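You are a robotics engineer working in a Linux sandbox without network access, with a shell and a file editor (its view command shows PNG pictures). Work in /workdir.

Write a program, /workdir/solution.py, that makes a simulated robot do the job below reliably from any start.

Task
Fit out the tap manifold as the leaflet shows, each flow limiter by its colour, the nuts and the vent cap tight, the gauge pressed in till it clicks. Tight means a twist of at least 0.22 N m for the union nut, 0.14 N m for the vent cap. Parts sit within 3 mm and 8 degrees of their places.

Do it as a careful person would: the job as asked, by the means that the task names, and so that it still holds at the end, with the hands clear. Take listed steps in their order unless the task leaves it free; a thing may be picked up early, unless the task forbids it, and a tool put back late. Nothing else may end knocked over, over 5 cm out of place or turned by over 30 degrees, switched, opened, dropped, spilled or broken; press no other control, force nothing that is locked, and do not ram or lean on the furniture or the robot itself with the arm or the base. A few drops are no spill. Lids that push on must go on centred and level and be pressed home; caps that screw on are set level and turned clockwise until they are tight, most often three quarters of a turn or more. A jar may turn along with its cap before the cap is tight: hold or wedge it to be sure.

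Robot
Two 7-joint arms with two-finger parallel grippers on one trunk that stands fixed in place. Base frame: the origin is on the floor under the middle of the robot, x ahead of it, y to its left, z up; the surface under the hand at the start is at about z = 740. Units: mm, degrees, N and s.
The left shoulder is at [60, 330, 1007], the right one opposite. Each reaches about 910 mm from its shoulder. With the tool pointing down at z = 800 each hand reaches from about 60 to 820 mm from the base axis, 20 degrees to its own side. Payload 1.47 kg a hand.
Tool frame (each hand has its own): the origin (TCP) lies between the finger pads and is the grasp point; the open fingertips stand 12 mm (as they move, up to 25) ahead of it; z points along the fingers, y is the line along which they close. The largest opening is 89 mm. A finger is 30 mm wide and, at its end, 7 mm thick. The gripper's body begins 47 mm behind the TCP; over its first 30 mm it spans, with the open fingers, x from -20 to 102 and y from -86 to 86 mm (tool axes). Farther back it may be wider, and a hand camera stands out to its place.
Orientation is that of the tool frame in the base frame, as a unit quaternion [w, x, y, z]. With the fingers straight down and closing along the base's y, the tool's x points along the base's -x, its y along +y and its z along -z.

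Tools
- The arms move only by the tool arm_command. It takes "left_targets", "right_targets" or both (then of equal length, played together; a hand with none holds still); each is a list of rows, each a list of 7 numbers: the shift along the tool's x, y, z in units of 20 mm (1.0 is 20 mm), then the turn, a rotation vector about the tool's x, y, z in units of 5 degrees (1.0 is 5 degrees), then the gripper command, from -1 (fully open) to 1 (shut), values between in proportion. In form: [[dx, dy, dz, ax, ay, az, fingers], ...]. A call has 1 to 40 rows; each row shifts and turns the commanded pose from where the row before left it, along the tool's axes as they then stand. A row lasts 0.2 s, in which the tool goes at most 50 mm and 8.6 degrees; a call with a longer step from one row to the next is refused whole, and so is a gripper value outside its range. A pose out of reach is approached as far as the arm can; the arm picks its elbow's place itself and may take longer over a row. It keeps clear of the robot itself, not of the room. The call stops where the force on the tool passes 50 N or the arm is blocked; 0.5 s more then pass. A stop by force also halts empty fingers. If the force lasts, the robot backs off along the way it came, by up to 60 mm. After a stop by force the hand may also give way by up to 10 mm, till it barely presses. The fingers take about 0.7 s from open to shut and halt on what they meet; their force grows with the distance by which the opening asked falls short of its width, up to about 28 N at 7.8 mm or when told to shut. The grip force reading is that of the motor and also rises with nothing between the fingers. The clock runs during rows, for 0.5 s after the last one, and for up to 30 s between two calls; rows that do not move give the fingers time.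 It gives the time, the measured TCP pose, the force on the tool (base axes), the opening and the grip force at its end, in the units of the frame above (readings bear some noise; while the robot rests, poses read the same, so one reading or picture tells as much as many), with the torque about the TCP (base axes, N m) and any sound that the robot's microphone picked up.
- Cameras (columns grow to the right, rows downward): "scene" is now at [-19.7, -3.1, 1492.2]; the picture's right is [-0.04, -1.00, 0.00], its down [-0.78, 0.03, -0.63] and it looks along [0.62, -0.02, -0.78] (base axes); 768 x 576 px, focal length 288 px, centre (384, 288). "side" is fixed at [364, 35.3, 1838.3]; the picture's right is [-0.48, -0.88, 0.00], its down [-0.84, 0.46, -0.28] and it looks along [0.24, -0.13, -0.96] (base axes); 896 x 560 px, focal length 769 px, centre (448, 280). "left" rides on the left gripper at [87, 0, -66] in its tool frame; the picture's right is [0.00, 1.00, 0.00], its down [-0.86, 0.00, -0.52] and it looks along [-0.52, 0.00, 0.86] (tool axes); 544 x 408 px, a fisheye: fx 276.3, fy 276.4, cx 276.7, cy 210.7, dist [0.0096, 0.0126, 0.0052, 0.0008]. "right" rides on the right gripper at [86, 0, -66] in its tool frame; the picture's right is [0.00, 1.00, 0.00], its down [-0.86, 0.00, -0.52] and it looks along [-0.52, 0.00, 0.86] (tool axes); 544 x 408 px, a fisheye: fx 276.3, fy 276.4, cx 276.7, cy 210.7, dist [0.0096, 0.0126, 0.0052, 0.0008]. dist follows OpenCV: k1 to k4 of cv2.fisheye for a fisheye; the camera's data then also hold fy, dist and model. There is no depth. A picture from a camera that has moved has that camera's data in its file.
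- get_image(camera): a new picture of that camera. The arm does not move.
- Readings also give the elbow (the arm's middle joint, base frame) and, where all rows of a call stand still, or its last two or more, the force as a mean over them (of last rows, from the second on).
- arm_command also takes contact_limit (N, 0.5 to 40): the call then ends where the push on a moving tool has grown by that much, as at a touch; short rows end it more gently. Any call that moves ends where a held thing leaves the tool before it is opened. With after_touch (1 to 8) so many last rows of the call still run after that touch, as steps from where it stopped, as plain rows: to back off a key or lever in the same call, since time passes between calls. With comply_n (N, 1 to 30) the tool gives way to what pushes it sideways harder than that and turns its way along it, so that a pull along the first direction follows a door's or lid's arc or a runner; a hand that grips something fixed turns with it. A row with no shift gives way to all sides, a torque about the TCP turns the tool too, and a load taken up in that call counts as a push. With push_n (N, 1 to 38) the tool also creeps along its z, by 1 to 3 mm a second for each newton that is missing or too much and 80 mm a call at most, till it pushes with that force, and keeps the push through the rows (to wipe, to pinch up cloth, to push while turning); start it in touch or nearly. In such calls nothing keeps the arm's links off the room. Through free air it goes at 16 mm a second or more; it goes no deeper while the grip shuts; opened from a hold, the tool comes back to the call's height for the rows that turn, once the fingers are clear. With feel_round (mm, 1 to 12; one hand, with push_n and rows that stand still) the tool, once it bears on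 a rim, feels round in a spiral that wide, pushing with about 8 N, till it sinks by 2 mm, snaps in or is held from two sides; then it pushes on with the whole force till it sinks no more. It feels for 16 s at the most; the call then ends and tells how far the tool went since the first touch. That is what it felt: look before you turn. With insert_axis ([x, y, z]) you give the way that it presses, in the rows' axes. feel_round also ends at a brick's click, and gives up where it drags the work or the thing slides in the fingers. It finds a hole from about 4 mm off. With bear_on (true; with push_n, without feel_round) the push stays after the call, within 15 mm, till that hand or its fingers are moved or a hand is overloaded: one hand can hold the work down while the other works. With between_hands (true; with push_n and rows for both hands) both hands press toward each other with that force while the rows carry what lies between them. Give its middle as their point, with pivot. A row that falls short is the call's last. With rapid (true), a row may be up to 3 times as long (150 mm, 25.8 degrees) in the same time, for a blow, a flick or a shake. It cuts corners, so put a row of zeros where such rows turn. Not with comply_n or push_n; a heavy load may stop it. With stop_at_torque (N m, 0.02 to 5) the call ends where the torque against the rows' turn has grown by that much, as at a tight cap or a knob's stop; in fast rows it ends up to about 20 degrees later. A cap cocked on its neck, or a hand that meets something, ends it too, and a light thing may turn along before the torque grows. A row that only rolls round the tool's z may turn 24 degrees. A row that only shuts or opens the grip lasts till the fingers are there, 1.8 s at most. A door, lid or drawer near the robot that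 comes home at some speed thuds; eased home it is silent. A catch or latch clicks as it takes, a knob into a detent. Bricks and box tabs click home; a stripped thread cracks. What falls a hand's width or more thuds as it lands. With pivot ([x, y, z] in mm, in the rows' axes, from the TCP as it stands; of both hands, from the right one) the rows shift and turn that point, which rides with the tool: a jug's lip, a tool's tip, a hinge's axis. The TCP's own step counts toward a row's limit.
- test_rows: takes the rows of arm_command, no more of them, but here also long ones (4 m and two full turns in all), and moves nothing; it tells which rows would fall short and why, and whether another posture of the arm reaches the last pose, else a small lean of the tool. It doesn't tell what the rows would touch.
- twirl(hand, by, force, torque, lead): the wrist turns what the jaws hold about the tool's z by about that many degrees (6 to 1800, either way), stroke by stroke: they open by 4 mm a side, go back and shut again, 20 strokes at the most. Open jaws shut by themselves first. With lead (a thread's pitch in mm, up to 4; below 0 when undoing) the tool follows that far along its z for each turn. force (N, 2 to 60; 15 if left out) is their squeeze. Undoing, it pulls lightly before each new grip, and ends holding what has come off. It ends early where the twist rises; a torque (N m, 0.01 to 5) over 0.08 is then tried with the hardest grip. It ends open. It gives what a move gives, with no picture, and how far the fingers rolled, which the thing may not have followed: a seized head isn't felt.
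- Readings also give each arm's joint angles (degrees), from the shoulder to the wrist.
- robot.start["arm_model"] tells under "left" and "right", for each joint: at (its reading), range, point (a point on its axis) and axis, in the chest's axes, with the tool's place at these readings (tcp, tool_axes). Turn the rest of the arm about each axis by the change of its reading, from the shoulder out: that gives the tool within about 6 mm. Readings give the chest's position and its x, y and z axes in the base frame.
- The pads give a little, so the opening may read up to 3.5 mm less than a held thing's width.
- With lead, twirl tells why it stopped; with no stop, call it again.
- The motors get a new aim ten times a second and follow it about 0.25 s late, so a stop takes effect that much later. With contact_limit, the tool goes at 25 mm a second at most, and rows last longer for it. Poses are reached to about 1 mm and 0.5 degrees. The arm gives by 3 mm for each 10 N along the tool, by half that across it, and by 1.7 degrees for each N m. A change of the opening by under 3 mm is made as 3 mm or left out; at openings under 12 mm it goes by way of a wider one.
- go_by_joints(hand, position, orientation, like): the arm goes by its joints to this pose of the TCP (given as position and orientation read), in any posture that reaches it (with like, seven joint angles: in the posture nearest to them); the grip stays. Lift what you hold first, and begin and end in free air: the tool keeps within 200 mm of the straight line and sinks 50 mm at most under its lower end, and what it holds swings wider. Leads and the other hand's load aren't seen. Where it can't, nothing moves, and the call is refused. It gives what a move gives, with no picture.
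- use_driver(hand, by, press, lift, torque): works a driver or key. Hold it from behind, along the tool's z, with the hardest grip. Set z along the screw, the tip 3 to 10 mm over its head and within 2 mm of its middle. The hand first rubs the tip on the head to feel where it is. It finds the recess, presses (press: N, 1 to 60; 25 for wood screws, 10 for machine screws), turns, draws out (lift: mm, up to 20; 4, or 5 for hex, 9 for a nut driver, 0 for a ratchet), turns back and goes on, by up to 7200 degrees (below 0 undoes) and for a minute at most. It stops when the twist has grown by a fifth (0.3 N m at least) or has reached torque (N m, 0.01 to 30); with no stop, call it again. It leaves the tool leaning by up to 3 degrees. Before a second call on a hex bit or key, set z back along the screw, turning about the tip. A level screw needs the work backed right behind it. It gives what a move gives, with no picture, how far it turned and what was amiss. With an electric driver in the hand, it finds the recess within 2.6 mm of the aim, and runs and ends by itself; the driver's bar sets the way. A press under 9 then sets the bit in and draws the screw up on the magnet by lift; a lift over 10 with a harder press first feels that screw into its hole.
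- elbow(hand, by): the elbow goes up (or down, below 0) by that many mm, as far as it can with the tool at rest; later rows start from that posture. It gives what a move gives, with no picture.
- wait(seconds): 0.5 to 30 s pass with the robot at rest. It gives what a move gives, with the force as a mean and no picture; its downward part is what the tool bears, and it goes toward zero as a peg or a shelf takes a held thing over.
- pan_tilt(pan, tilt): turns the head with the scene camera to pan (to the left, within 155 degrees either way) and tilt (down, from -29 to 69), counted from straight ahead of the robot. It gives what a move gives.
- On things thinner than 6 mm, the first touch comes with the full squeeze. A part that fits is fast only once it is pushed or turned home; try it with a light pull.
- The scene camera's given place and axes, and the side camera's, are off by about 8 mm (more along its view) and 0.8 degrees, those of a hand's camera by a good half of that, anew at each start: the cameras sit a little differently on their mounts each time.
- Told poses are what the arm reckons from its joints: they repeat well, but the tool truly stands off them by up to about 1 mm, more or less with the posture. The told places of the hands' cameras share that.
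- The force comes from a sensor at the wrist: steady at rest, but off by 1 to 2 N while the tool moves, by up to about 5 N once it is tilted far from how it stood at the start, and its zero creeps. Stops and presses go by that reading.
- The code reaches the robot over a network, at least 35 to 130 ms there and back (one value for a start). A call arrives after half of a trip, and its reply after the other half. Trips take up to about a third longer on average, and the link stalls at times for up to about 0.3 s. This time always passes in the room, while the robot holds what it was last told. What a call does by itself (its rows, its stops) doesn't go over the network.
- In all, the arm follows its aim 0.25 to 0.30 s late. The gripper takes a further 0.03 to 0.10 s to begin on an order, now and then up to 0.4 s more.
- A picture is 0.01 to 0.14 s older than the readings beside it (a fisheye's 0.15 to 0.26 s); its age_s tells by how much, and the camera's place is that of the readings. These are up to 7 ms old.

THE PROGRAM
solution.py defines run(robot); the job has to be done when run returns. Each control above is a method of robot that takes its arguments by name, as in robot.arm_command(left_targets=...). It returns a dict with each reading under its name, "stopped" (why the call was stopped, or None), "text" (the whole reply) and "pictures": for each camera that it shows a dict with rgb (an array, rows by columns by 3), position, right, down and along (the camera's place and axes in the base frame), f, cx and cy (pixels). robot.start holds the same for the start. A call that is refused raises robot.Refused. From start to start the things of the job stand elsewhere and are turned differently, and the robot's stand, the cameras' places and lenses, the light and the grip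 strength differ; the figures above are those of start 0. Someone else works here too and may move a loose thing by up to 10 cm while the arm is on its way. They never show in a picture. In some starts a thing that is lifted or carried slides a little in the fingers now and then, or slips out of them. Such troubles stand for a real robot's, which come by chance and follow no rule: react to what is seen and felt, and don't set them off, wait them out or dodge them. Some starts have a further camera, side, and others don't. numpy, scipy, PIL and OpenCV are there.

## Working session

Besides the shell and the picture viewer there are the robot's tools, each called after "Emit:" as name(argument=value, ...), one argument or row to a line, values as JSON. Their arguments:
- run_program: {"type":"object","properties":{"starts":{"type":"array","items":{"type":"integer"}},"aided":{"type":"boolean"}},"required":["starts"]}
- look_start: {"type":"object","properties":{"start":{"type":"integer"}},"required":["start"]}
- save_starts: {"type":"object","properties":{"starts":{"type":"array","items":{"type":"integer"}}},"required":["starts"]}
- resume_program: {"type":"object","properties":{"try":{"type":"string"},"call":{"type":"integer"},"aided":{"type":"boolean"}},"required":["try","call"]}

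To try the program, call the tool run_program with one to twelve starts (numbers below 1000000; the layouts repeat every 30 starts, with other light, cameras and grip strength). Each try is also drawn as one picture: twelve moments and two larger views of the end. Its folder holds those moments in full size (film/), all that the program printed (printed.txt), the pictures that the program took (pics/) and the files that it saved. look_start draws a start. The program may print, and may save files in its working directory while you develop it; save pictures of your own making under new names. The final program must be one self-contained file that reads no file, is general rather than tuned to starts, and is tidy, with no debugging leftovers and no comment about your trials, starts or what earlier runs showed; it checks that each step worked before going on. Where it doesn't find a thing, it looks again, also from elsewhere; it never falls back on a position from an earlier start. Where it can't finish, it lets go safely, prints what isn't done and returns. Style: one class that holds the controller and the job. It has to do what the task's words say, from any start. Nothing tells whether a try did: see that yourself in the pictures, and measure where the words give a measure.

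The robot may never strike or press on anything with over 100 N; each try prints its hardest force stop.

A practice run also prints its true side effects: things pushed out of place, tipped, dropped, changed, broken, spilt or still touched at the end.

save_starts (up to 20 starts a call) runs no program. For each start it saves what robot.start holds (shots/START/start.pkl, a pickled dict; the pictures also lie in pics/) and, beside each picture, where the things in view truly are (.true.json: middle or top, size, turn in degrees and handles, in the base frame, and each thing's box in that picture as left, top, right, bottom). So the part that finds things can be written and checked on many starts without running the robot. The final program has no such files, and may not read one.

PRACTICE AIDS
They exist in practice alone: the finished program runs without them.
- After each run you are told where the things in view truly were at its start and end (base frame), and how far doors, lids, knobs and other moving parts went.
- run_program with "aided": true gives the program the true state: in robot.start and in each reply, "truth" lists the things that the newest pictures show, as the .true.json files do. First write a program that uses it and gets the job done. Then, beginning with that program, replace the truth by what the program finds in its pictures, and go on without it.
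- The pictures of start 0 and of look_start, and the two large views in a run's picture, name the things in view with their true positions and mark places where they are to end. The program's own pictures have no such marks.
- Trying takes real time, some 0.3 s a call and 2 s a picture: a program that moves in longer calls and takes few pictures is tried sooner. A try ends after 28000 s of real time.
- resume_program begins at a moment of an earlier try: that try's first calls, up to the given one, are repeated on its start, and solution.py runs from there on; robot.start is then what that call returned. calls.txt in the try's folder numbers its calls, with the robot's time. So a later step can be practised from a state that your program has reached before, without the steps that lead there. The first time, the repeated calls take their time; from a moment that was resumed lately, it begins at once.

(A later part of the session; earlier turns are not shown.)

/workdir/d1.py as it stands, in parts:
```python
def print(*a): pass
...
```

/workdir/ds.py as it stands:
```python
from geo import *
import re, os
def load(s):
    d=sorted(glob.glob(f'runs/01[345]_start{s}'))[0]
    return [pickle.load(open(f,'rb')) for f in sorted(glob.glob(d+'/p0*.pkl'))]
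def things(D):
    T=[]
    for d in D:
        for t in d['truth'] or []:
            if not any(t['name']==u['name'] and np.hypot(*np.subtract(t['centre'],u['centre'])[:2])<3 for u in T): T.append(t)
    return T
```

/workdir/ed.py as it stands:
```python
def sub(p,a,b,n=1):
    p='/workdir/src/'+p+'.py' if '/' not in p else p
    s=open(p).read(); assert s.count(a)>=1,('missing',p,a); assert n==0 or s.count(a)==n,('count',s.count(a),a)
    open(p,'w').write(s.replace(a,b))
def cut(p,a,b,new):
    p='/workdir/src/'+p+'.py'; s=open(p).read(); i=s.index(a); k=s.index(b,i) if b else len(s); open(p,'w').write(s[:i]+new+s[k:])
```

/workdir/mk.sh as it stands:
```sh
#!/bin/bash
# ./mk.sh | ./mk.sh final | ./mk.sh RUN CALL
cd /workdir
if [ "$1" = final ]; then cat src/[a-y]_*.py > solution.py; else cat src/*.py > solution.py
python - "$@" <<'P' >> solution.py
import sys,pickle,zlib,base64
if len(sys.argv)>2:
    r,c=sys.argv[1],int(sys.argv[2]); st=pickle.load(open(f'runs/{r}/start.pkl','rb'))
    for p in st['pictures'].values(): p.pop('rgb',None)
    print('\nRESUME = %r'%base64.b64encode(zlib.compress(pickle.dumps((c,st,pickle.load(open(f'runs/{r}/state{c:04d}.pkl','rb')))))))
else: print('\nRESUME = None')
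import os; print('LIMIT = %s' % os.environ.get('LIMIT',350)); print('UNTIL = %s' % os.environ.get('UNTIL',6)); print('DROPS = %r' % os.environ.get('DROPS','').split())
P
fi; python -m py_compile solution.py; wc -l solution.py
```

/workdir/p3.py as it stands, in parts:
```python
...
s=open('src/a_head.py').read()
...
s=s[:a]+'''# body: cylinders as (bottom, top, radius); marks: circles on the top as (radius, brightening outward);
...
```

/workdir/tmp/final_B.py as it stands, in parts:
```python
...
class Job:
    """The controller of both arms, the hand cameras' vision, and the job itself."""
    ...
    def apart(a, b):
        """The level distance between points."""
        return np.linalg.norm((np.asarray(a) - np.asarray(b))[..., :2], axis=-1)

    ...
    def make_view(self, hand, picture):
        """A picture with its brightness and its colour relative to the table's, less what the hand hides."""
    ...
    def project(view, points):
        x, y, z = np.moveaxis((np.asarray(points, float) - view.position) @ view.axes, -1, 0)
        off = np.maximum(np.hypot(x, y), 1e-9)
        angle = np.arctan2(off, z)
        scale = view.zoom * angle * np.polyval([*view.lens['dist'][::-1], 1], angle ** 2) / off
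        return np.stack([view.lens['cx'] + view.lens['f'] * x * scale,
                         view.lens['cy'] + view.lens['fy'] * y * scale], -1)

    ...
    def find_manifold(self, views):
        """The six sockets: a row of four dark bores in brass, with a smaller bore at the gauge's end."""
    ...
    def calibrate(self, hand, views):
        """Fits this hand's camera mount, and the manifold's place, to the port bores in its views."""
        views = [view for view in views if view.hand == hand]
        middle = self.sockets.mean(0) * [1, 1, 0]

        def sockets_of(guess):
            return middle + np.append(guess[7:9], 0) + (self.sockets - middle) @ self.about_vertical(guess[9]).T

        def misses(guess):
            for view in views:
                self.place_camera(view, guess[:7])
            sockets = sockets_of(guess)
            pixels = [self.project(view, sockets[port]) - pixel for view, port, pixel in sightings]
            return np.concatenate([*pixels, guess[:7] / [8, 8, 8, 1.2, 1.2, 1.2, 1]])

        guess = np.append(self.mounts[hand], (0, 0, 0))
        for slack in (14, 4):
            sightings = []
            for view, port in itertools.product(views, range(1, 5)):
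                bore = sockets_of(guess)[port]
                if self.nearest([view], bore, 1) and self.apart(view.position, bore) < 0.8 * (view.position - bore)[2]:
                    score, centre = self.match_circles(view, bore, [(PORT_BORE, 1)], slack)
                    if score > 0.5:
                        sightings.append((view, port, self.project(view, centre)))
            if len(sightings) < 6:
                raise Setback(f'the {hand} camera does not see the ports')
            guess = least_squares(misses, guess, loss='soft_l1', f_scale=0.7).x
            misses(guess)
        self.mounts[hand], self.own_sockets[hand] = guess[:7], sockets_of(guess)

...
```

Emit:
run_program(
  starts=[95,96,97,98,99,100,101,102],
  aided=false,
)

```text
start 95: the program ran to its end; ended at 1489 s after 990 calls; force stops 0; side effects: none; picture: runs/054_start95/film.png
truly, at the start (base frame, mm): mesh strainer middle [608.0, 170.0, 750.0], turned 126.0 degrees; green flow limiter middle [503.0, -1.0, 748.0], turned 23.0 degrees; hose tail middle [469.0, 377.0, 760.0], turned -112.0 degrees; mesh strainer middle [438.0, 137.0, 750.0], turned -91.0 degrees; orange flow limiter middle [614.0, -320.0, 748.0], turned -144.0 degrees; hose tail middle [536.0, 354.0, 760.0], turned -65.0 degrees; mesh strainer middle [759.0, 170.0, 750.0], turned -139.0 degrees; blue flow limiter middle [515.0, -67.0, 748.0], turned -68.0 degrees; hose tail middle [617.0, 372.0, 760.0], turned 26.0 degrees; mesh strainer middle [793.0, 247.0, 750.0], turned 28.0 degrees; green flow limiter middle [534.0, -254.0, 748.0], turned 24.0 degrees; hose tail middle [519.0, 129.0, 760.0], turned 151.0 degrees; union nut middle [582.0, 51.0, 752.0], turned 148.0 degrees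; union nut middle [585.0, -47.0, 752.0], turned 24.0 degrees; union nut middle [648.0, -191.0, 752.0], turned -68.0 degrees; union nut middle [677.0, -330.0, 752.0], turned 26.0 degrees
truly, at the end (base frame, mm): mesh strainer middle [686.0, 93.0, 801.0], turned 126.0 degrees; green flow limiter middle [686.0, 159.0, 819.0], turned 45.0 degrees; hose tail middle [686.0, 160.0, 838.0], turned -140.0 degrees; mesh strainer middle [686.0, -39.0, 801.0], turned -126.0 degrees; orange flow limiter middle [686.0, 93.0, 819.0], turned -113.0 degrees; hose tail middle [685.0, 27.0, 838.0], turned -94.0 degrees; mesh strainer middle [686.0, 27.0, 801.0], turned -172.0 degrees; blue flow limiter middle [685.0, 27.0, 819.0], turned -54.0 degrees; hose tail middle [686.0, 93.0, 838.0], turned 2.0 degrees; mesh strainer middle [686.0, 159.0, 801.0], turned 17.0 degrees; green flow limiter middle [686.0, -39.0, 819.0], turned 38.0 degrees; hose tail middle [686.0, -39.0, 838.0], turned 124.0 degrees; union nut middle [686.0, 159.0, 821.0], turned 153.0 degrees; union nut middle [686.0, 27.0, 821.0], turned -5.0 degrees; union nut middle [686.0, 93.0, 821.0], turned -72.0 degrees; union nut middle [686.0, -39.0, 821.0], turned 40.0 degrees
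Setback: the nut slipped in the fingers
The manifold is fitted out.

start 96: the program ran to its end; ended at 1703 s after 1157 calls; force stops 0; side effects: none; picture: runs/054_start96/film.png
truly, at the start (base frame, mm): mesh strainer middle [487.0, 49.0, 750.0], turned 157.0 degrees; green flow limiter middle [541.0, -14.0, 748.0], turned -117.0 degrees; hose tail middle [534.0, 140.0, 760.0], turned 97.0 degrees; mesh strainer middle [500.0, 217.0, 750.0], turned 28.0 degrees; orange flow limiter middle [520.0, -273.0, 748.0], turned -146.0 degrees; hose tail middle [780.0, 254.0, 760.0], turned 134.0 degrees; mesh strainer middle [614.0, 371.0, 750.0], turned 145.0 degrees; blue flow limiter middle [593.0, -124.0, 748.0], turned 27.0 degrees; hose tail middle [768.0, -98.0, 760.0], turned 95.0 degrees; mesh strainer middle [619.0, 115.0, 750.0], turned -57.0 degrees; green flow limiter middle [408.0, -148.0, 748.0], turned -104.0 degrees; hose tail middle [543.0, 274.0, 760.0], turned 83.0 degrees; union nut middle [562.0, 45.0, 752.0], turned -49.0 degrees; union nut middle [582.0, -73.0, 752.0], turned -140.0 degrees; union nut middle [638.0, -227.0, 752.0], turned -95.0 degrees; union nut middle [574.0, -235.0, 752.0], turned -121.0 degrees
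truly, at the end (base frame, mm): mesh strainer middle [686.0, 43.0, 801.0], turned 131.0 degrees; green flow limiter middle [686.0, 110.0, 819.0], turned -100.0 degrees; hose tail middle [687.0, -23.0, 838.0], turned 79.0 degrees; orange flow limiter middle [686.0, 44.0, 819.0], turned -121.0 degrees; hose tail middle [686.0, 43.0, 838.0], turned 118.0 degrees; mesh strainer middle [686.0, -88.0, 801.0], turned 121.0 degrees; blue flow limiter middle [686.0, -23.0, 819.0], turned 38.0 degrees; hose tail middle [686.0, -89.0, 838.0], turned 98.0 degrees; mesh strainer middle [687.0, -23.0, 801.0], turned -55.0 degrees; green flow limiter middle [686.0, -89.0, 819.0], turned -110.0 degrees; hose tail middle [686.0, 110.0, 838.0], turned 64.0 degrees; union nut middle [686.0, 109.0, 821.0], turned -68.0 degrees; union nut middle [686.0, 43.0, 821.0], turned -138.0 degrees; union nut middle [686.0, -23.0, 821.0], turned -118.0 degrees; union nut middle [686.0, -89.0, 821.0], turned 61.0 degrees; pressure gauge middle [686.0, 175.0, 813.0], turned -22.0 degrees
Setback: the strainer slipped in the fingers
Setback: the fingers did not get hold of the strainer
Setback: the nut slipped in the fingers
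The manifold is fitted out.

start 97: the program ran to its end; ended at 1293 s after 829 calls; force stops 0; side effects: none; picture: runs/054_start97/film.png
truly, at the start (base frame, mm): mesh strainer middle [636.0, 333.0, 750.0], turned 7.0 degrees; green flow limiter middle [554.0, -2.0, 748.0], turned -51.0 degrees; hose tail middle [555.0, 466.0, 760.0], turned 155.0 degrees; mesh strainer middle [543.0, 345.0, 750.0], turned 110.0 degrees; orange flow limiter middle [373.0, -137.0, 748.0], turned -130.0 degrees; hose tail middle [469.0, 118.0, 760.0], turned -52.0 degrees; mesh strainer middle [595.0, 355.0, 750.0], turned -78.0 degrees; blue flow limiter middle [483.0, -72.0, 748.0], turned -23.0 degrees; hose tail middle [578.0, 301.0, 760.0], turned 132.0 degrees; mesh strainer middle [758.0, -69.0, 750.0], turned 169.0 degrees; green flow limiter middle [500.0, -189.0, 748.0], turned -154.0 degrees; hose tail middle [532.0, 233.0, 760.0], turned 120.0 degrees; union nut middle [546.0, 71.0, 752.0], turned 101.0 degrees; union nut middle [564.0, -51.0, 752.0], turned -69.0 degrees; union nut middle [574.0, -186.0, 752.0], turned 153.0 degrees; union nut middle [604.0, -246.0, 752.0], turned 10.0 degrees
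truly, at the end (base frame, mm): mesh strainer middle [686.0, 27.0, 801.0], turned -33.0 degrees; green flow limiter middle [686.0, 159.0, 819.0], turned -6.0 degrees; hose tail middle [686.0, 159.0, 838.0], turned 126.0 degrees; mesh strainer middle [686.0, 93.0, 801.0], turned 88.0 degrees; orange flow limiter middle [686.0, 93.0, 819.0], turned -95.0 degrees; hose tail middle [685.0, -39.0, 838.0], turned -76.0 degrees; mesh strainer middle [686.0, 159.0, 801.0], turned -87.0 degrees; blue flow limiter middle [686.0, 27.0, 819.0], turned -6.0 degrees; hose tail middle [686.0, 94.0, 838.0], turned 116.0 degrees; mesh strainer middle [686.0, -39.0, 801.0], turned -171.0 degrees; green flow limiter middle [686.0, -39.0, 819.0], turned -132.0 degrees; hose tail middle [685.0, 28.0, 838.0], turned 100.0 degrees; union nut middle [686.0, 159.0, 821.0], turned 104.0 degrees; union nut middle [686.0, 93.0, 821.0], turned -97.0 degrees; union nut middle [686.0, 27.0, 821.0], turned 160.0 degrees; union nut middle [686.0, -39.0, 821.0], turned -16.0 degrees
The manifold is fitted out.

start 98: the program ran to its end; ended at 1320 s after 836 calls; force stops 0; side effects: none; picture: runs/054_start98/film.png
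truly, at the start (base frame, mm): mesh strainer middle [472.0, 140.0, 750.0], turned -143.0 degrees; green flow limiter middle [464.0, -77.0, 748.0], turned -128.0 degrees; hose tail middle [590.0, 182.0, 760.0], turned -89.0 degrees; mesh strainer middle [762.0, 29.0, 750.0], turned -77.0 degrees; orange flow limiter middle [635.0, -374.0, 748.0], turned 157.0 degrees; hose tail middle [539.0, 281.0, 760.0], turned 72.0 degrees; mesh strainer middle [420.0, 248.0, 750.0], turned 158.0 degrees; blue flow limiter middle [506.0, -127.0, 748.0], turned 147.0 degrees; hose tail middle [581.0, 235.0, 760.0], turned 80.0 degrees; mesh strainer middle [598.0, 47.0, 750.0], turned 42.0 degrees; green flow limiter middle [497.0, -172.0, 748.0], turned 165.0 degrees; hose tail middle [522.0, 62.0, 760.0], turned 82.0 degrees; union nut middle [556.0, -49.0, 752.0], turned 104.0 degrees; union nut middle [562.0, -136.0, 752.0], turned -94.0 degrees; union nut middle [608.0, -247.0, 752.0], turned 0.0 degrees; union nut middle [622.0, -307.0, 752.0], turned 18.0 degrees
truly, at the end (base frame, mm): mesh strainer middle [686.0, 43.0, 801.0], turned -162.0 degrees; green flow limiter middle [686.0, 109.0, 819.0], turned -101.0 degrees; hose tail middle [685.0, -23.0, 838.0], turned -105.0 degrees; mesh strainer middle [686.0, -88.0, 801.0], turned -109.0 degrees; orange flow limiter middle [686.0, 43.0, 819.0], turned -167.0 degrees; hose tail middle [686.0, 109.0, 838.0], turned 58.0 degrees; mesh strainer middle [686.0, 109.0, 801.0], turned 159.0 degrees; blue flow limiter middle [686.0, -22.0, 819.0], turned 163.0 degrees; hose tail middle [685.0, 43.0, 838.0], turned 65.0 degrees; mesh strainer middle [686.0, -23.0, 801.0], turned 47.0 degrees; green flow limiter middle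 [686.0, -89.0, 819.0], turned 167.0 degrees; hose tail middle [685.0, -89.0, 838.0], turned 59.0 degrees; union nut middle [686.0, 109.0, 821.0], turned 112.0 degrees; union nut middle [686.0, 43.0, 821.0], turned -86.0 degrees; union nut middle [686.0, -23.0, 821.0], turned 15.0 degrees; union nut middle [686.0, -89.0, 821.0], turned -19.0 degrees
The manifold is fitted out.

start 99: the program ran to its end; ended at 1320 s after 838 calls; force stops 0; side effects: none; picture: runs/054_start99/film.png
truly, at the start (base frame, mm): mesh strainer middle [596.0, 172.0, 750.0], turned 48.0 degrees; green flow limiter middle [505.0, 49.0, 748.0], turned -109.0 degrees; hose tail middle [578.0, 389.0, 760.0], turned -163.0 degrees; mesh strainer middle [511.0, 417.0, 750.0], turned 41.0 degrees; orange flow limiter middle [487.0, -252.0, 748.0], turned 60.0 degrees; hose tail middle [794.0, 56.0, 760.0], turned -154.0 degrees; mesh strainer middle [628.0, -16.0, 750.0], turned -112.0 degrees; blue flow limiter middle [521.0, -165.0, 748.0], turned -59.0 degrees; hose tail middle [484.0, -114.0, 760.0], turned 97.0 degrees; mesh strainer middle [553.0, 94.0, 750.0], turned -151.0 degrees; green flow limiter middle [477.0, -207.0, 748.0], turned -108.0 degrees; hose tail middle [819.0, 318.0, 760.0], turned 85.0 degrees; union nut middle [576.0, -99.0, 752.0], turned -88.0 degrees; union nut middle [574.0, -182.0, 752.0], turned -30.0 degrees; union nut middle [594.0, -243.0, 752.0], turned -152.0 degrees; union nut middle [691.0, -328.0, 752.0], turned 37.0 degrees
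truly, at the end (base frame, mm): mesh strainer middle [686.0, 43.0, 801.0], turned 18.0 degrees; green flow limiter middle [685.0, 109.0, 819.0], turned -97.0 degrees; hose tail middle [685.0, 110.0, 838.0], turned 172.0 degrees; mesh strainer middle [686.0, 110.0, 801.0], turned 16.0 degrees; orange flow limiter middle [686.0, 44.0, 819.0], turned 90.0 degrees; hose tail middle [686.0, -23.0, 838.0], turned -162.0 degrees; mesh strainer middle [686.0, -88.0, 801.0], turned -93.0 degrees; blue flow limiter middle [686.0, -23.0, 819.0], turned -41.0 degrees; hose tail middle [685.0, -89.0, 838.0], turned 93.0 degrees; mesh strainer middle [686.0, -23.0, 801.0], turned -162.0 degrees; green flow limiter middle [686.0, -89.0, 819.0], turned -102.0 degrees; hose tail middle [685.0, 43.0, 838.0], turned 58.0 degrees; union nut middle [686.0, 109.0, 821.0], turned -77.0 degrees; union nut middle [686.0, 43.0, 821.0], turned -34.0 degrees; union nut middle [686.0, -23.0, 821.0], turned -174.0 degrees; union nut middle [686.0, -89.0, 821.0], turned 15.0 degrees
The manifold is fitted out.

start 100: the program ran to its end; ended at 1393 s after 932 calls; force stops 0; side effects: none; picture: runs/054_start100/film.png
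truly, at the start (base frame, mm): mesh strainer middle [617.0, 130.0, 750.0], turned -20.0 degrees; green flow limiter middle [455.0, 44.0, 748.0], turned -138.0 degrees; hose tail middle [559.0, 364.0, 760.0], turned 169.0 degrees; mesh strainer middle [568.0, 250.0, 750.0], turned 30.0 degrees; orange flow limiter middle [624.0, -258.0, 748.0], turned -115.0 degrees; hose tail middle [790.0, 35.0, 760.0], turned -3.0 degrees; mesh strainer middle [631.0, 380.0, 750.0], turned 127.0 degrees; blue flow limiter middle [407.0, 25.0, 748.0], turned 103.0 degrees; hose tail middle [793.0, 210.0, 760.0], turned -166.0 degrees; mesh strainer middle [561.0, 126.0, 750.0], turned -123.0 degrees; green flow limiter middle [421.0, -169.0, 748.0], turned -154.0 degrees; hose tail middle [492.0, 259.0, 760.0], turned -94.0 degrees; union nut middle [539.0, 73.0, 752.0], turned -147.0 degrees; union nut middle [591.0, -55.0, 752.0], turned -56.0 degrees; union nut middle [583.0, -138.0, 752.0], turned 27.0 degrees; union nut middle [709.0, -268.0, 752.0], turned -177.0 degrees
truly, at the end (base frame, mm): mesh strainer middle [686.0, 77.0, 801.0], turned -16.0 degrees; green flow limiter middle [686.0, 209.0, 819.0], turned -113.0 degrees; hose tail middle [685.0, 209.0, 838.0], turned 155.0 degrees; mesh strainer middle [686.0, 143.0, 801.0], turned 19.0 degrees; orange flow limiter middle [686.0, 143.0, 819.0], turned -85.0 degrees; hose tail middle [686.0, 11.0, 838.0], turned -13.0 degrees; mesh strainer middle [686.0, 209.0, 801.0], turned 106.0 degrees; blue flow limiter middle [686.0, 77.0, 819.0], turned 123.0 degrees; hose tail middle [685.0, 77.0, 838.0], turned -178.0 degrees; mesh strainer middle [686.0, 11.0, 801.0], turned -136.0 degrees; green flow limiter middle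 [686.0, 11.0, 819.0], turned -126.0 degrees; hose tail middle [685.0, 143.0, 838.0], turned -98.0 degrees; union nut middle [686.0, 209.0, 821.0], turned -140.0 degrees; union nut middle [686.0, 143.0, 821.0], turned -55.0 degrees; union nut middle [686.0, 77.0, 821.0], turned 24.0 degrees; union nut middle [686.0, 11.0, 821.0], turned -164.0 degrees
Setback: the nut slipped in the fingers
The manifold is fitted out.

start 101: the program ran to its end; ended at 1465 s after 978 calls; force stops 0; side effects: none; picture: runs/054_start101/film.png
truly, at the start (base frame, mm): mesh strainer middle [673.0, 353.0, 750.0], turned -171.0 degrees; green flow limiter middle [661.0, -234.0, 748.0], turned 48.0 degrees; hose tail middle [665.0, 296.0, 760.0], turned 98.0 degrees; mesh strainer middle [557.0, 122.0, 750.0], turned 75.0 degrees; orange flow limiter middle [532.0, -239.0, 748.0], turned -124.0 degrees; hose tail middle [566.0, -38.0, 760.0], turned -155.0 degrees; mesh strainer middle [611.0, -88.0, 750.0], turned 80.0 degrees; blue flow limiter middle [544.0, -92.0, 748.0], turned -106.0 degrees; hose tail middle [503.0, 172.0, 760.0], turned -77.0 degrees; mesh strainer middle [476.0, 274.0, 750.0], turned -74.0 degrees; green flow limiter middle [481.0, -287.0, 748.0], turned 26.0 degrees; hose tail middle [625.0, -2.0, 760.0], turned -17.0 degrees; union nut middle [574.0, 23.0, 752.0], turned -88.0 degrees; union nut middle [659.0, -52.0, 752.0], turned -166.0 degrees; union nut middle [634.0, -152.0, 752.0], turned 56.0 degrees; union nut middle [778.0, -308.0, 752.0], turned -3.0 degrees
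truly, at the end (base frame, mm): mesh strainer middle [736.0, 109.0, 801.0], turned 157.0 degrees; green flow limiter middle [735.0, 109.0, 819.0], turned 70.0 degrees; hose tail middle [735.0, 109.0, 838.0], turned 83.0 degrees; mesh strainer middle [736.0, -23.0, 801.0], turned 56.0 degrees; orange flow limiter middle [736.0, 44.0, 819.0], turned -97.0 degrees; hose tail middle [736.0, -88.0, 838.0], turned -167.0 degrees; mesh strainer middle [736.0, -88.0, 801.0], turned 87.0 degrees; blue flow limiter middle [736.0, -23.0, 819.0], turned -94.0 degrees; hose tail middle [736.0, 44.0, 838.0], turned -80.0 degrees; mesh strainer middle [736.0, 43.0, 801.0], turned -91.0 degrees; green flow limiter middle [736.0, -88.0, 819.0], turned 39.0 degrees; hose tail middle [737.0, -23.0, 838.0], turned -23.0 degrees; union nut middle [736.0, 109.0, 821.0], turned -86.0 degrees; union nut middle [736.0, 43.0, 821.0], turned -171.0 degrees; union nut middle [736.0, -23.0, 821.0], turned 48.0 degrees; union nut middle [736.0, -89.0, 821.0], turned 9.0 degrees
Setback: the blue is not as it was
The manifold is fitted out.

start 102: the program ran to its end; ended at 1511 s after 1002 calls; force stops 0; side effects: none; picture: runs/054_start102/film.png
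truly, at the start (base frame, mm): mesh strainer middle [488.0, 210.0, 750.0], turned 98.0 degrees; green flow limiter middle [606.0, -53.0, 748.0], turned -115.0 degrees; hose tail middle [828.0, 175.0, 760.0], turned -131.0 degrees; mesh strainer middle [609.0, 375.0, 750.0], turned -120.0 degrees; orange flow limiter middle [503.0, -263.0, 748.0], turned -17.0 degrees; hose tail middle [500.0, 344.0, 760.0], turned 10.0 degrees; mesh strainer middle [679.0, 322.0, 750.0], turned 81.0 degrees; blue flow limiter middle [477.0, -7.0, 748.0], turned 24.0 degrees; hose tail middle [607.0, 27.0, 760.0], turned -8.0 degrees; mesh strainer middle [575.0, 285.0, 750.0], turned -19.0 degrees; green flow limiter middle [628.0, -243.0, 748.0], turned -71.0 degrees; hose tail middle [408.0, 131.0, 760.0], turned 74.0 degrees; union nut middle [557.0, 102.0, 752.0], turned 85.0 degrees; union nut middle [672.0, -62.0, 752.0], turned 83.0 degrees; union nut middle [639.0, -183.0, 752.0], turned -141.0 degrees; union nut middle [718.0, -259.0, 752.0], turned 72.0 degrees
truly, at the end (base frame, mm): mesh strainer middle [736.0, -38.0, 801.0], turned 54.0 degrees; green flow limiter middle [736.0, 160.0, 819.0], turned -94.0 degrees; hose tail middle [736.0, 93.0, 838.0], turned -140.0 degrees; orange flow limiter middle [736.0, 93.0, 819.0], turned 17.0 degrees; hose tail middle [736.0, 159.0, 838.0], turned -5.0 degrees; mesh strainer middle [736.0, 93.0, 801.0], turned 60.0 degrees; blue flow limiter middle [737.0, 27.0, 819.0], turned 36.0 degrees; hose tail middle [737.0, -39.0, 838.0], turned -8.0 degrees; green flow limiter middle [736.0, -39.0, 819.0], turned -55.0 degrees; hose tail middle [737.0, 28.0, 838.0], turned 79.0 degrees; union nut middle [736.0, 159.0, 821.0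], turned 83.0 degrees; union nut middle [736.0, 93.0, 821.0], turned 79.0 degrees; union nut middle [736.0, 27.0, 821.0], turned -138.0 degrees; union nut middle [736.0, -39.0, 821.0], turned 84.0 degrees; pressure gauge middle [736.0, 225.0, 813.0], turned 71.0 degrees; vent cap middle [736.0, -105.0, 807.0], turned 64.0 degrees
Setback: the right camera does not see the ports
Setback: the tail is not as it was
The manifold is fitted out.
```

```bash
cd /workdir; ls runs/054_start102 runs/054_start102/film; ls runs/054_start102/pics | wc -l; ls runs/054_start102/pics | head -8; head -5 runs/054_start102/calls.txt; python -c "
from PIL import Image
print(Image.open('runs/054_start102/film.png').size)"
```

```text
runs/054_start102:
calls.txt
film
film.png
pics
printed.txt
solution.py

runs/054_start102/film:
00_0s.png
01_47s.png
02_96s.png
03_151s.png
04_243s.png
05_380s.png
06_527s.png
07_684s.png
08_845s.png
09_1041s.png
10_1285s.png
11_1511s.png
292
000_left.json
000_left.png
000_right.json
000_right.png
000_scene.json
000_scene.png
000_side.json
000_side.png
1 3.7 s go_by_joints
2 7.2 s go_by_joints
3 8.7 s arm_command
4 10.3 s arm_command
5 11.4 s wait
(1280, 1000)
```

View /workdir/runs/054_start102/film.png

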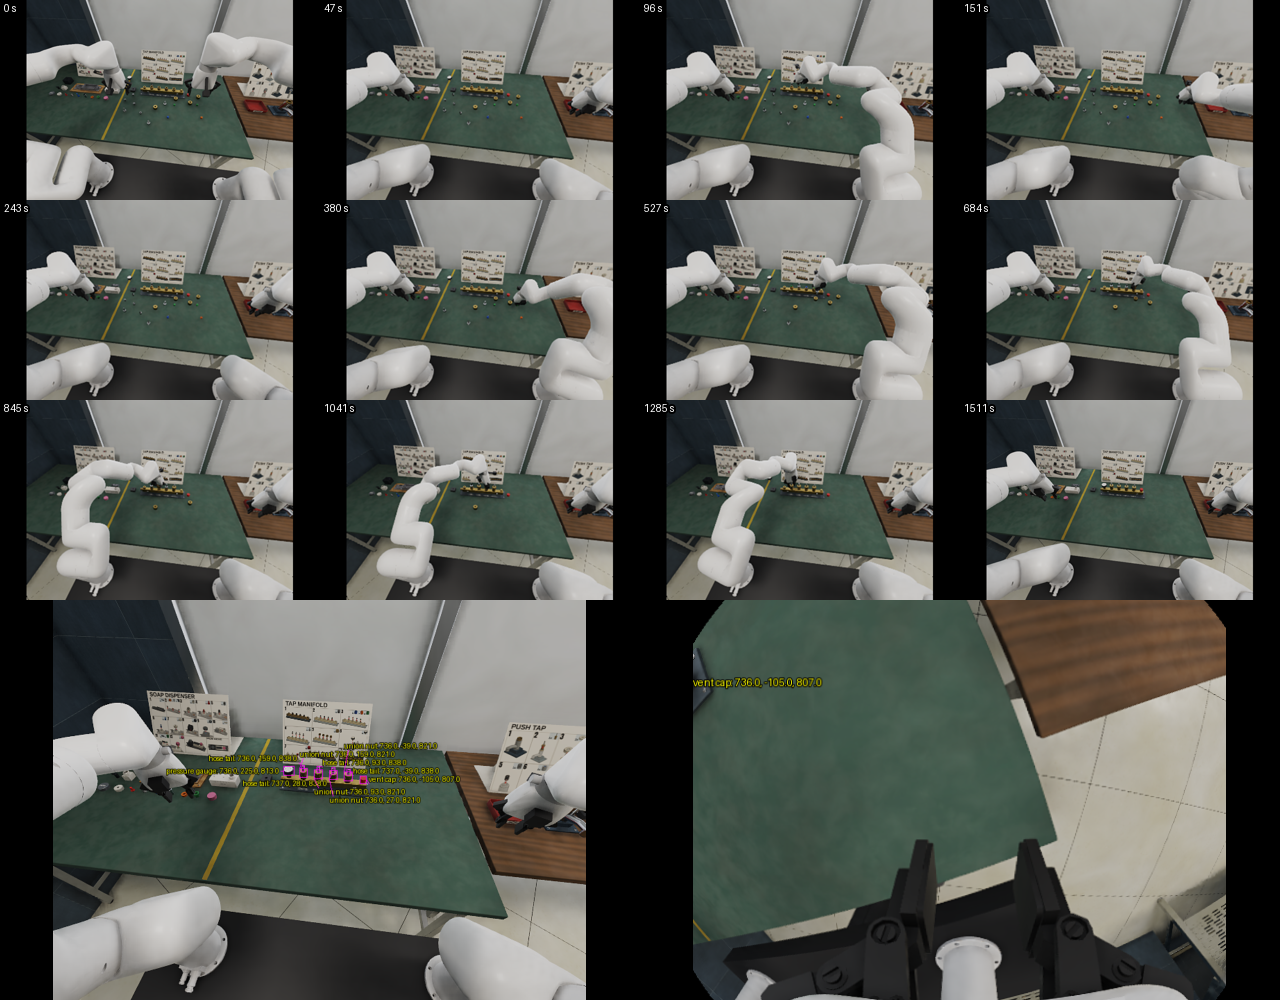

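```bash
cd /workdir && ls runs/054_start102/pics | sed -n 9,14p; cat runs/054_start102/pics/$(ls runs/054_start102/pics | sed -n 9p); echo; cat off.py; cat > pics.py <<'P'
import json,glob,sys,cv2,numpy as np
from off import *
from scipy.spatial.transform import Rotation
def load(run):
    out=[]
    for f in sorted(glob.glob(f'runs/{run}/pics/*.json')):
        n,h=f.split('/')[-1][:-5].split('_')[:2]
        if int(n)==0 or h not in ('left','right') or 'true' in f: continue
        d=json.load(open(f)); d['rgb']=cv2.imread(f[:-5]+'.png')[...,::-1].copy(); out.append((int(n),h,d))
    return out
P
```

```text
007_left.json
007_left.png
011_left.json
011_left.png
014_left.json
014_left.png
{"position": [372.6, 424.8, 984.9], "right": [0.2941, -0.9558, -0.0026], "down": [-0.8204, -0.2538, 0.5124], "along": [-0.4904, -0.1486, -0.8587], "f": 276.3, "cx": 276.7, "cy": 210.7, "fy": 276.4, "dist": [0.0096, 0.0126, 0.0052, 0.0008], "model": "fisheye", "age_s": 0.248}
from ds import *
import time
ns={}
exec(''.join(open(f).read() for f in sorted(glob.glob('src/[a-y]_*.py'))),ns)
globals().update({k:v for k,v in ns.items() if not k.startswith('__')})
class Off(Job):
    def __init__(s):
        s.mounts={'left':np.zeros(7),'right':np.zeros(7)}
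    def pose(s,h):
        q=s.reading[h+'_orientation']
        return np.array(s.reading[h+'_position']),Rot.from_quat([*q[1:],q[0]]).as_matrix()
    def views(s,D):
        out=[]
        for d in D:
            s.reading=d['last']; h=min(('left','right'),key=lambda h:np.linalg.norm(np.subtract(d['last'][h+'_position'],d['pic']['position'])))
            out.append(s.make_view(h,d['pic']))
        return out
def kind(t):
    n=t['name'].split()[0]; return {'mesh':'strainer','hose':'tail','union':'nut','vent':'cap','pressure':'gauge'}.get(n,n)
```

```bash
cd /workdir && cat >> pics.py <<'P'
class P(Off):
    def __init__(s,run):
        super().__init__(); s.pics=load(run); s.letdowns=[]; s.own_sockets={}
    def pose(s,h): return s.tool
    def view(s,i,opening=20):
        n,h,d=s.pics[i]
        C=np.stack([d['right'],d['down'],d['along']],1); T=np.array([[0,1,0],[-.857,0,-.515],[-.515,0,.857]]).T
        A=C@T.T; s.tool=(np.array(d['position'])-A@[86.5,0,-66],A); s.reading={h+'_opening':opening}
        v=s.make_view(h,d); v.n=n; return v
def crop(j,v,pt,half=22,size=150):
    u=j.project(v,pt); r=half*v.lens['f']/np.linalg.norm(v.position-pt)
    M=np.array([[size/2/r,0,size/2-u[0]*size/2/r],[0,size/2/r,size/2-u[1]*size/2/r]])
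    im=cv2.warpAffine(v.lens['rgb'],M,(size,size),flags=cv2.INTER_CUBIC); cv2.putText(im,str(v.n),(3,14),0,.5,(255,255,0),1); return im
np.set_printoptions(suppress=True,precision=2,linewidth=200)
P
cat > t31.py <<'P'
from pics import *
j=P('054_start102'); V=[j.view(i) for i in range(24)]
S=j.find_manifold(V); print(S)
print([ (n,h,d['position']) for n,h,d in j.pics[24:32]])
V2=[j.view(i) for i in range(29,53)]
print(j.find_manifold(V2))
rows=[]
for run,x,ys in (('054_start96',686,(110,44,-22,-88)),('054_start102',736,(159,93,27,-39))):
    j=P(run)
    for y in ys:
        pt=np.array([x,y,815.]); near=[i for i,(n,h,d) in enumerate(j.pics) if i>30 and j.apart(d['position'],pt)<40 and d['position'][2]<1000]
        ims=[crop(j,j.view(i),pt) for i in near[:9]]; ims+=[0*ims[0]]*(9-len(ims)); rows.append(np.hstack(ims))
cv2.imwrite('tmp/s.png',np.vstack(rows)[...,::-1])
P
python t31.py
```

```text
[[724.24 238.9  806.5 ]
 [726.54 172.94 815.  ]
 [728.85 106.98 815.  ]
 [731.15  41.02 815.  ]
 [733.46 -24.94 815.  ]
 [735.76 -90.9  804.  ]]
[(94, 'right', [735.9, -25.9, 950.6]), (97, 'right', [722.1, 35.1, 950.9]), (101, 'right', [735.4, -24.3, 950.0]), (104, 'right', [734.8, -23.5, 1015.2]), (108, 'right', [727.1, 104.7, 1015.3]), (117, 'left', [376.5, 378.2, 985.8]), (120, 'left', [458.4, 373.4, 998.6]), (124, 'left', [594.0, 368.5, 1011.0])]
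[[ 738.   223.   806.5]
 [ 738.   157.   815. ]
 [ 738.    91.   815. ]
 [ 738.    25.   815. ]
 [ 738.   -41.   815. ]
 [ 738.  -107.   804. ]]
```

View /workdir/tmp/s.png

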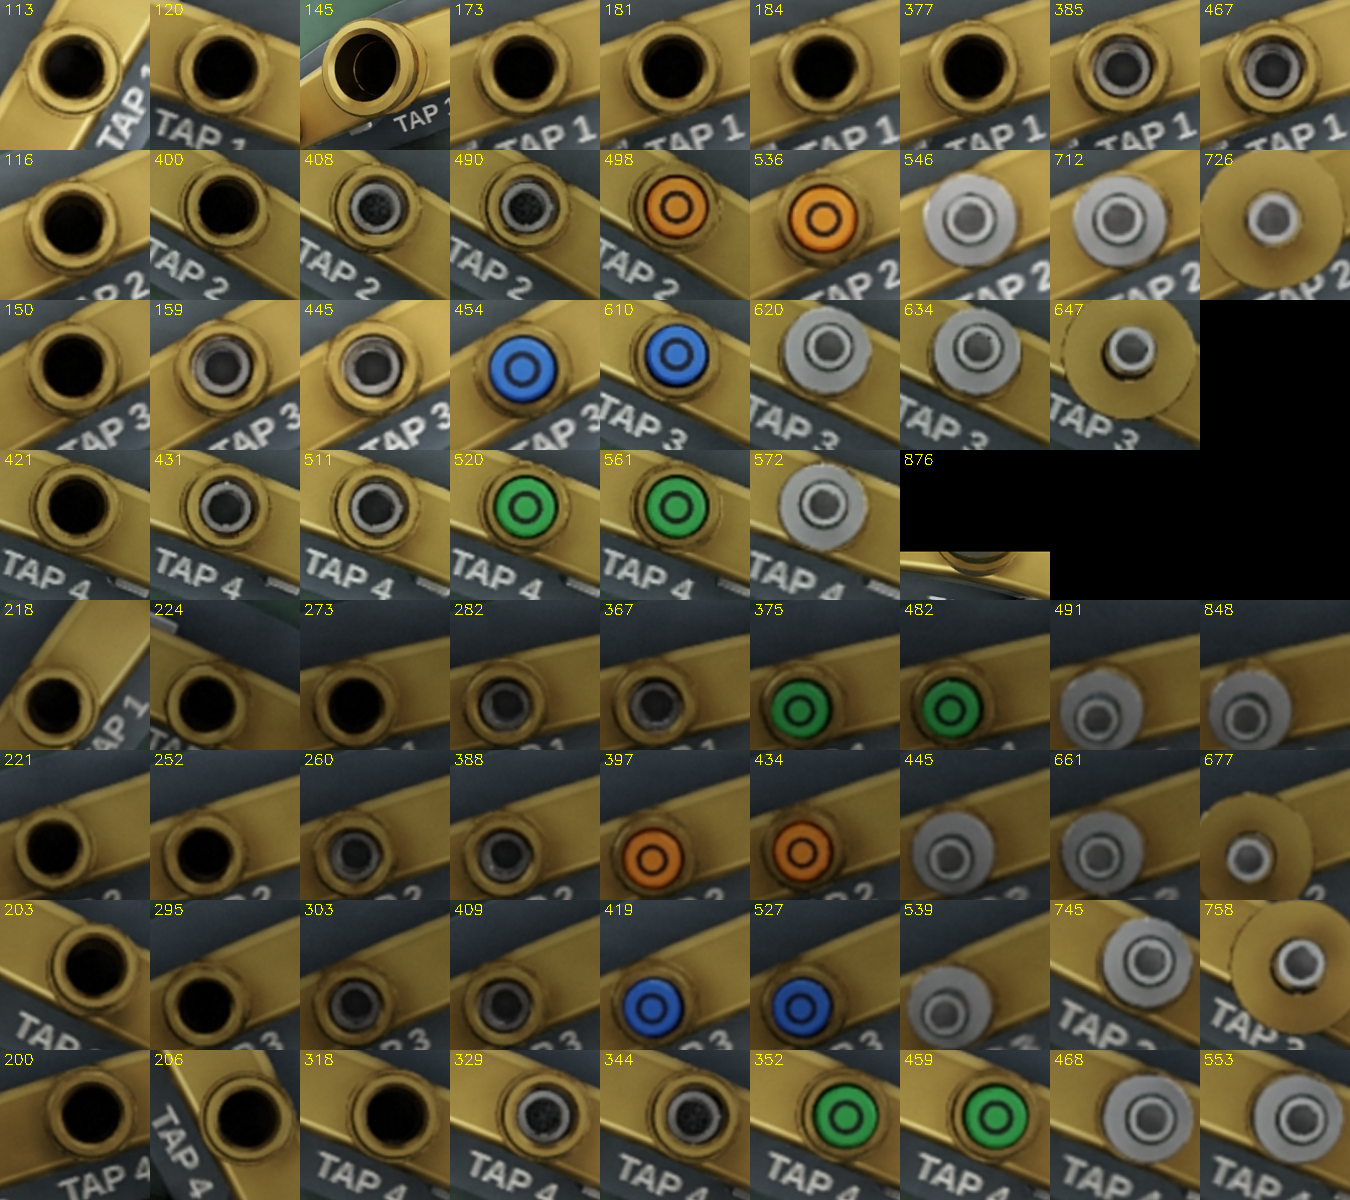

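```bash
cd /workdir && cat > ends.py <<'P'
import sys,cv2,numpy as np
ims=[]
for r in sys.argv[1:]:
    im=cv2.imread(f'runs/{r}/film.png')[600:1000,50:590]
    m=(im[...,2]>200)&(im[...,0]>200)&(im[...,1]<80); ys,xs=np.nonzero(m); cx,cy=int(np.median(xs)),int(np.median(ys))
    c=cv2.getRectSubPix(im,(330,100),(cx,cy)); c=cv2.resize(c,None,fx=2,fy=2,interpolation=cv2.INTER_CUBIC); cv2.putText(c,r,(3,16),0,.6,(0,0,255),2); ims.append(c)
if len(ims)%2: ims.append(0*ims[0])
cv2.imwrite('tmp/s.png',np.vstack([np.hstack(ims[i:i+2]) for i in range(0,len(ims),2)]))
P
python ends.py 054_start{95,96,97,98,99,100,101,102}
cat > t31.py <<'P'
from pics import *
import inspect,textwrap
src=''.join(open(f).read() for f in sorted(glob.glob('src/[a-y]_*.py')))
alt={}; exec(src.replace('for slack in (14, 4):','for slack in (24, 4):'),alt)
for run in sorted(glob.glob('runs/054_*'))+sorted(glob.glob('runs/048_*')):
    run=run[5:]; j=P(run); V=[j.view(i) for i in range(24)]; S=j.find_manifold(V); out=[]
    n=34 if run!='054_start102' else 29
    V+=[j.view(i) for i in range(24,n)]
    for h in ('right','left'):
        res=[]
        for cal in (Job.calibrate,alt['Job'].calibrate):
            j.sockets=S; j.mounts[h]=np.zeros(7)
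            try: cal(j,h,V); res.append((j.mounts[h].copy(),j.own_sockets[h].copy()))
            except Exception as e: res.append(None)
        out.append('%s first-off %s'%(h,res[1] and np.linalg.norm(res[1][1]-S,axis=1).max().round(1))+(' diff %.2f %.2f'%(abs(res[0][0]-res[1][0]).max(),abs(res[0][1]-res[1][1]).max()) if res[0] and res[1] else ' %s %s'%(res[0] is not None,res[1] and res[1][1][1:5,:2].tolist())))
    print(run,*out,flush=True)
P
python t31.py
```

```text
054_start100 right first-off 6.4 diff 0.00 0.00 left first-off 6.9 diff 0.00 0.00
054_start101 right first-off 1.3 diff 0.00 0.00 left first-off 1.0 diff 0.01 0.00
054_start102 right first-off 19.8 False [[737.8490736673099, 158.44147554827998], [737.8877044631989, 92.4414868538748], [737.926335259088, 26.441498159469653], [737.964966054977, -39.558490534935515]] left first-off 18.7 diff 0.01 0.02
054_start95 right first-off 5.7 diff 0.01 0.01 left first-off 3.3 diff 0.01 0.00
054_start96 right first-off 3.6 diff 0.01 0.00 left first-off 3.0 diff 0.01 0.01
054_start97 right first-off 5.4 diff 0.00 0.00 left first-off 5.9 diff 0.01 0.00
054_start98 right first-off 3.9 diff 0.00 0.00 left first-off 3.8 diff 0.00 0.00
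054_start99 right first-off 6.1 diff 0.00 0.00 left first-off 7.3 diff 0.00 0.01
048_start120 right first-off 2.2 diff 0.00 0.01 left first-off 2.1 diff 0.00 0.00
048_start121 right first-off 3.1 diff 0.00 0.00 left first-off 3.8 diff 0.00 0.00
048_start122 right first-off 3.1 diff 0.00 0.00 left first-off 3.0 diff 0.00 0.00
048_start123 right first-off 5.0 diff 0.01 0.01 left first-off 4.4 diff 0.00 0.00
048_start124 right first-off 3.3 diff 0.00 0.00 left first-off 3.0 diff 0.02 0.00
048_start125 right first-off 4.8 diff 0.01 0.00 left first-off 3.1 diff 0.01 0.00
048_start126 right first-off 4.1 diff 0.01 0.01 left first-off 3.5 diff 0.01 0.01
048_start127 right first-off 5.4 diff 0.02 0.02 left first-off 3.7 diff 0.00 0.00
```

View /workdir/tmp/s.png

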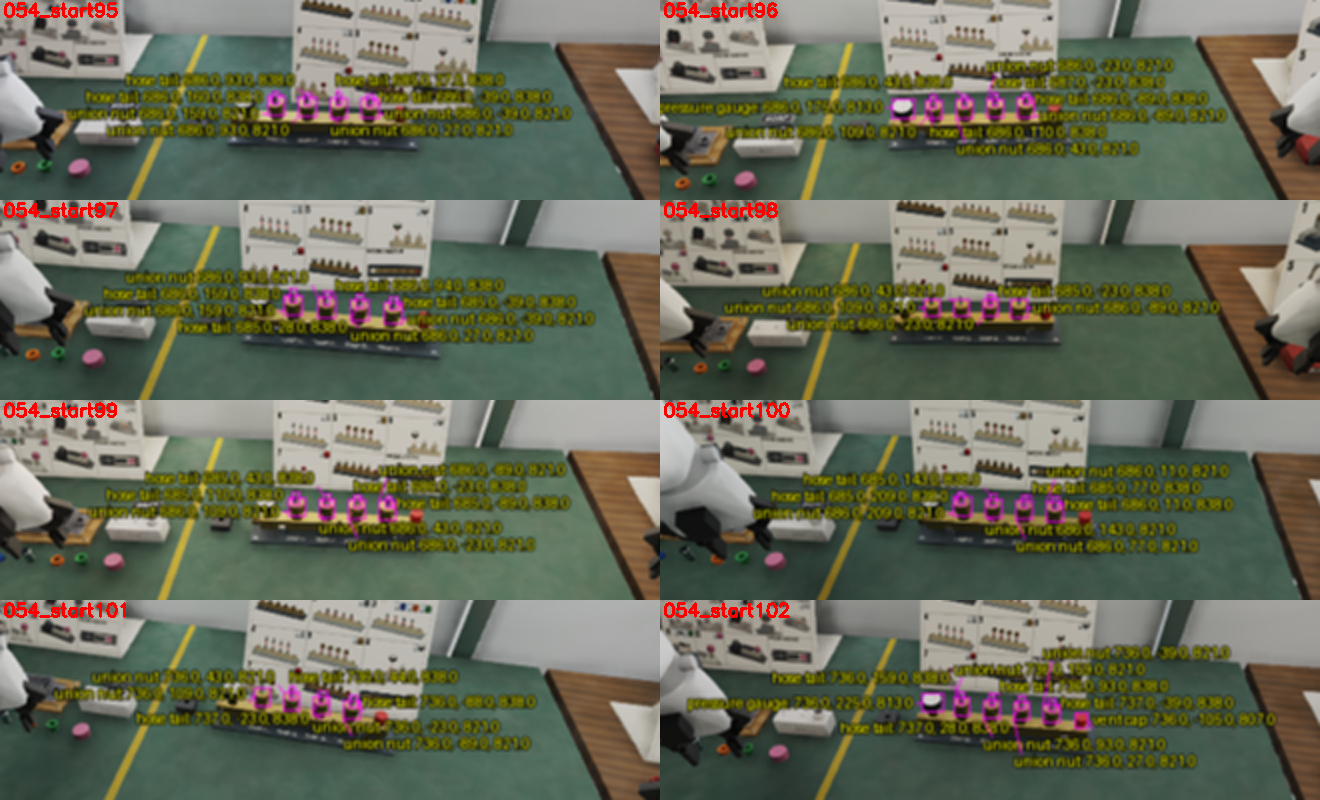

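```bash
cd /workdir && python - <<'P'
from ed import sub
sub('d_finding','for slack in (14, 4):','for slack in (24, 4):')
P
cat > ends.py <<'P'
import sys,cv2,glob,numpy as np
ims=[]
for r in sys.argv[1:]:
    im=cv2.imread(f'runs/{r}/film.png')[600:1000,53:586]
    m=(im[...,2]>200)&(im[...,0]>200)&(im[...,1]<80); ys,xs=np.nonzero(m)
    f=cv2.imread(sorted(glob.glob(f'runs/{r}/film/*.png'))[-1]); k=f.shape[0]/400
    c=cv2.getRectSubPix(f,(int(130*k),int(45*k)),(float(np.median(xs))*k,float(np.median(ys))*k)); c=cv2.resize(c,(650,225),interpolation=cv2.INTER_CUBIC); cv2.putText(c,r,(3,16),0,.6,(0,0,255),2); ims.append(c)
if len(ims)%2: ims.append(0*ims[0])
cv2.imwrite('tmp/s.png',np.vstack([np.hstack(ims[i:i+2]) for i in range(0,len(ims),2)]))
P
python ends.py 054_start{95,96,97,98,99,100,101,102}
```

```text
(no output)
```

View /workdir/tmp/s.png

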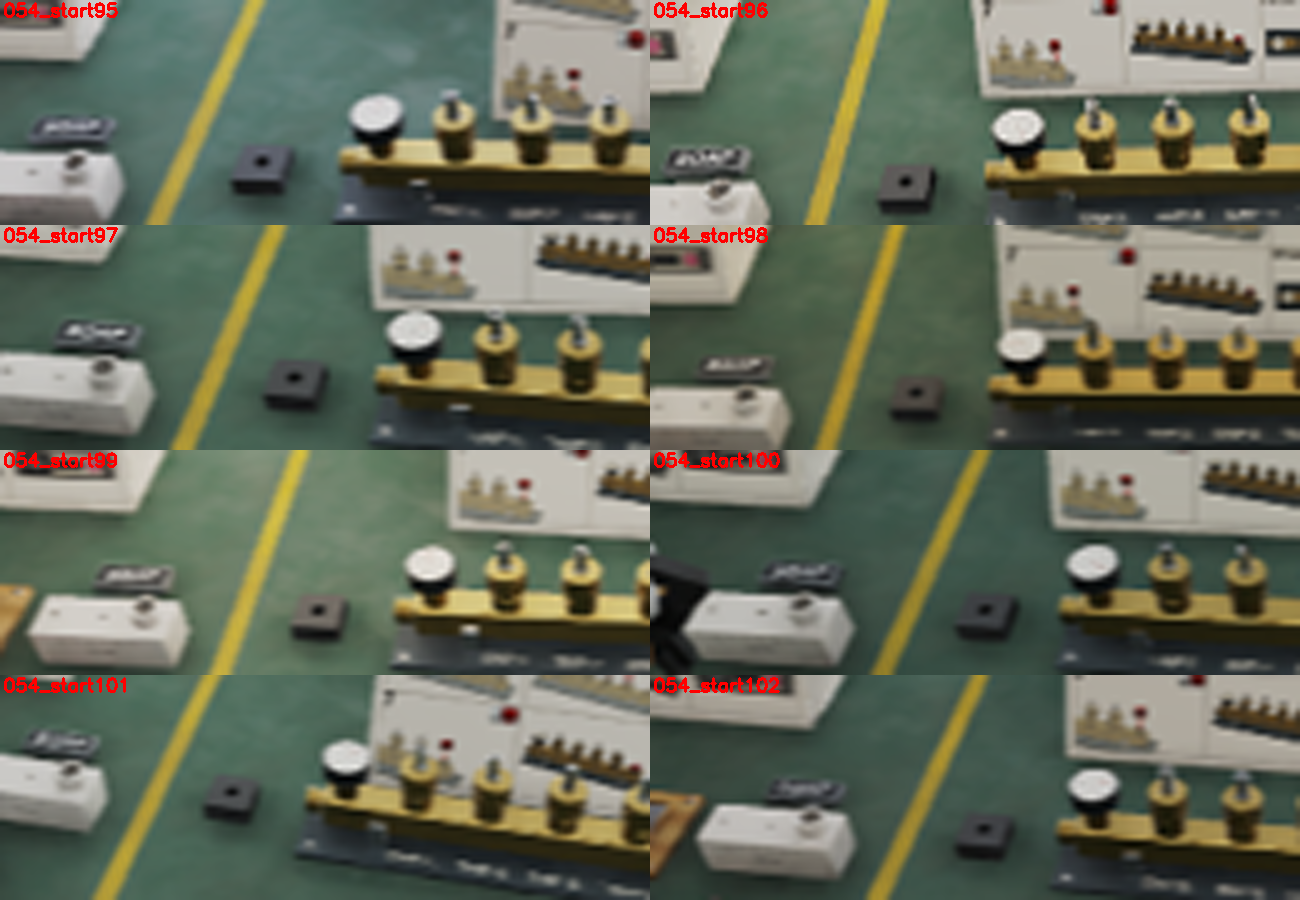

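```bash
cd /workdir && sed -i 's/\[600:1000,53:586\]/[600:1000,0:640]/; s/(650,225)/(520,180)/' ends.py && python ends.py 054_start{95,96,97,98,99,100,101,102}; ./mk.sh final; cp solution.py tmp/final_C.py; diff tmp/final_B.py tmp/final_C.py
```

```text
1636 solution.py
550c550
<         for slack in (14, 4):
---
>         for slack in (24, 4):
```

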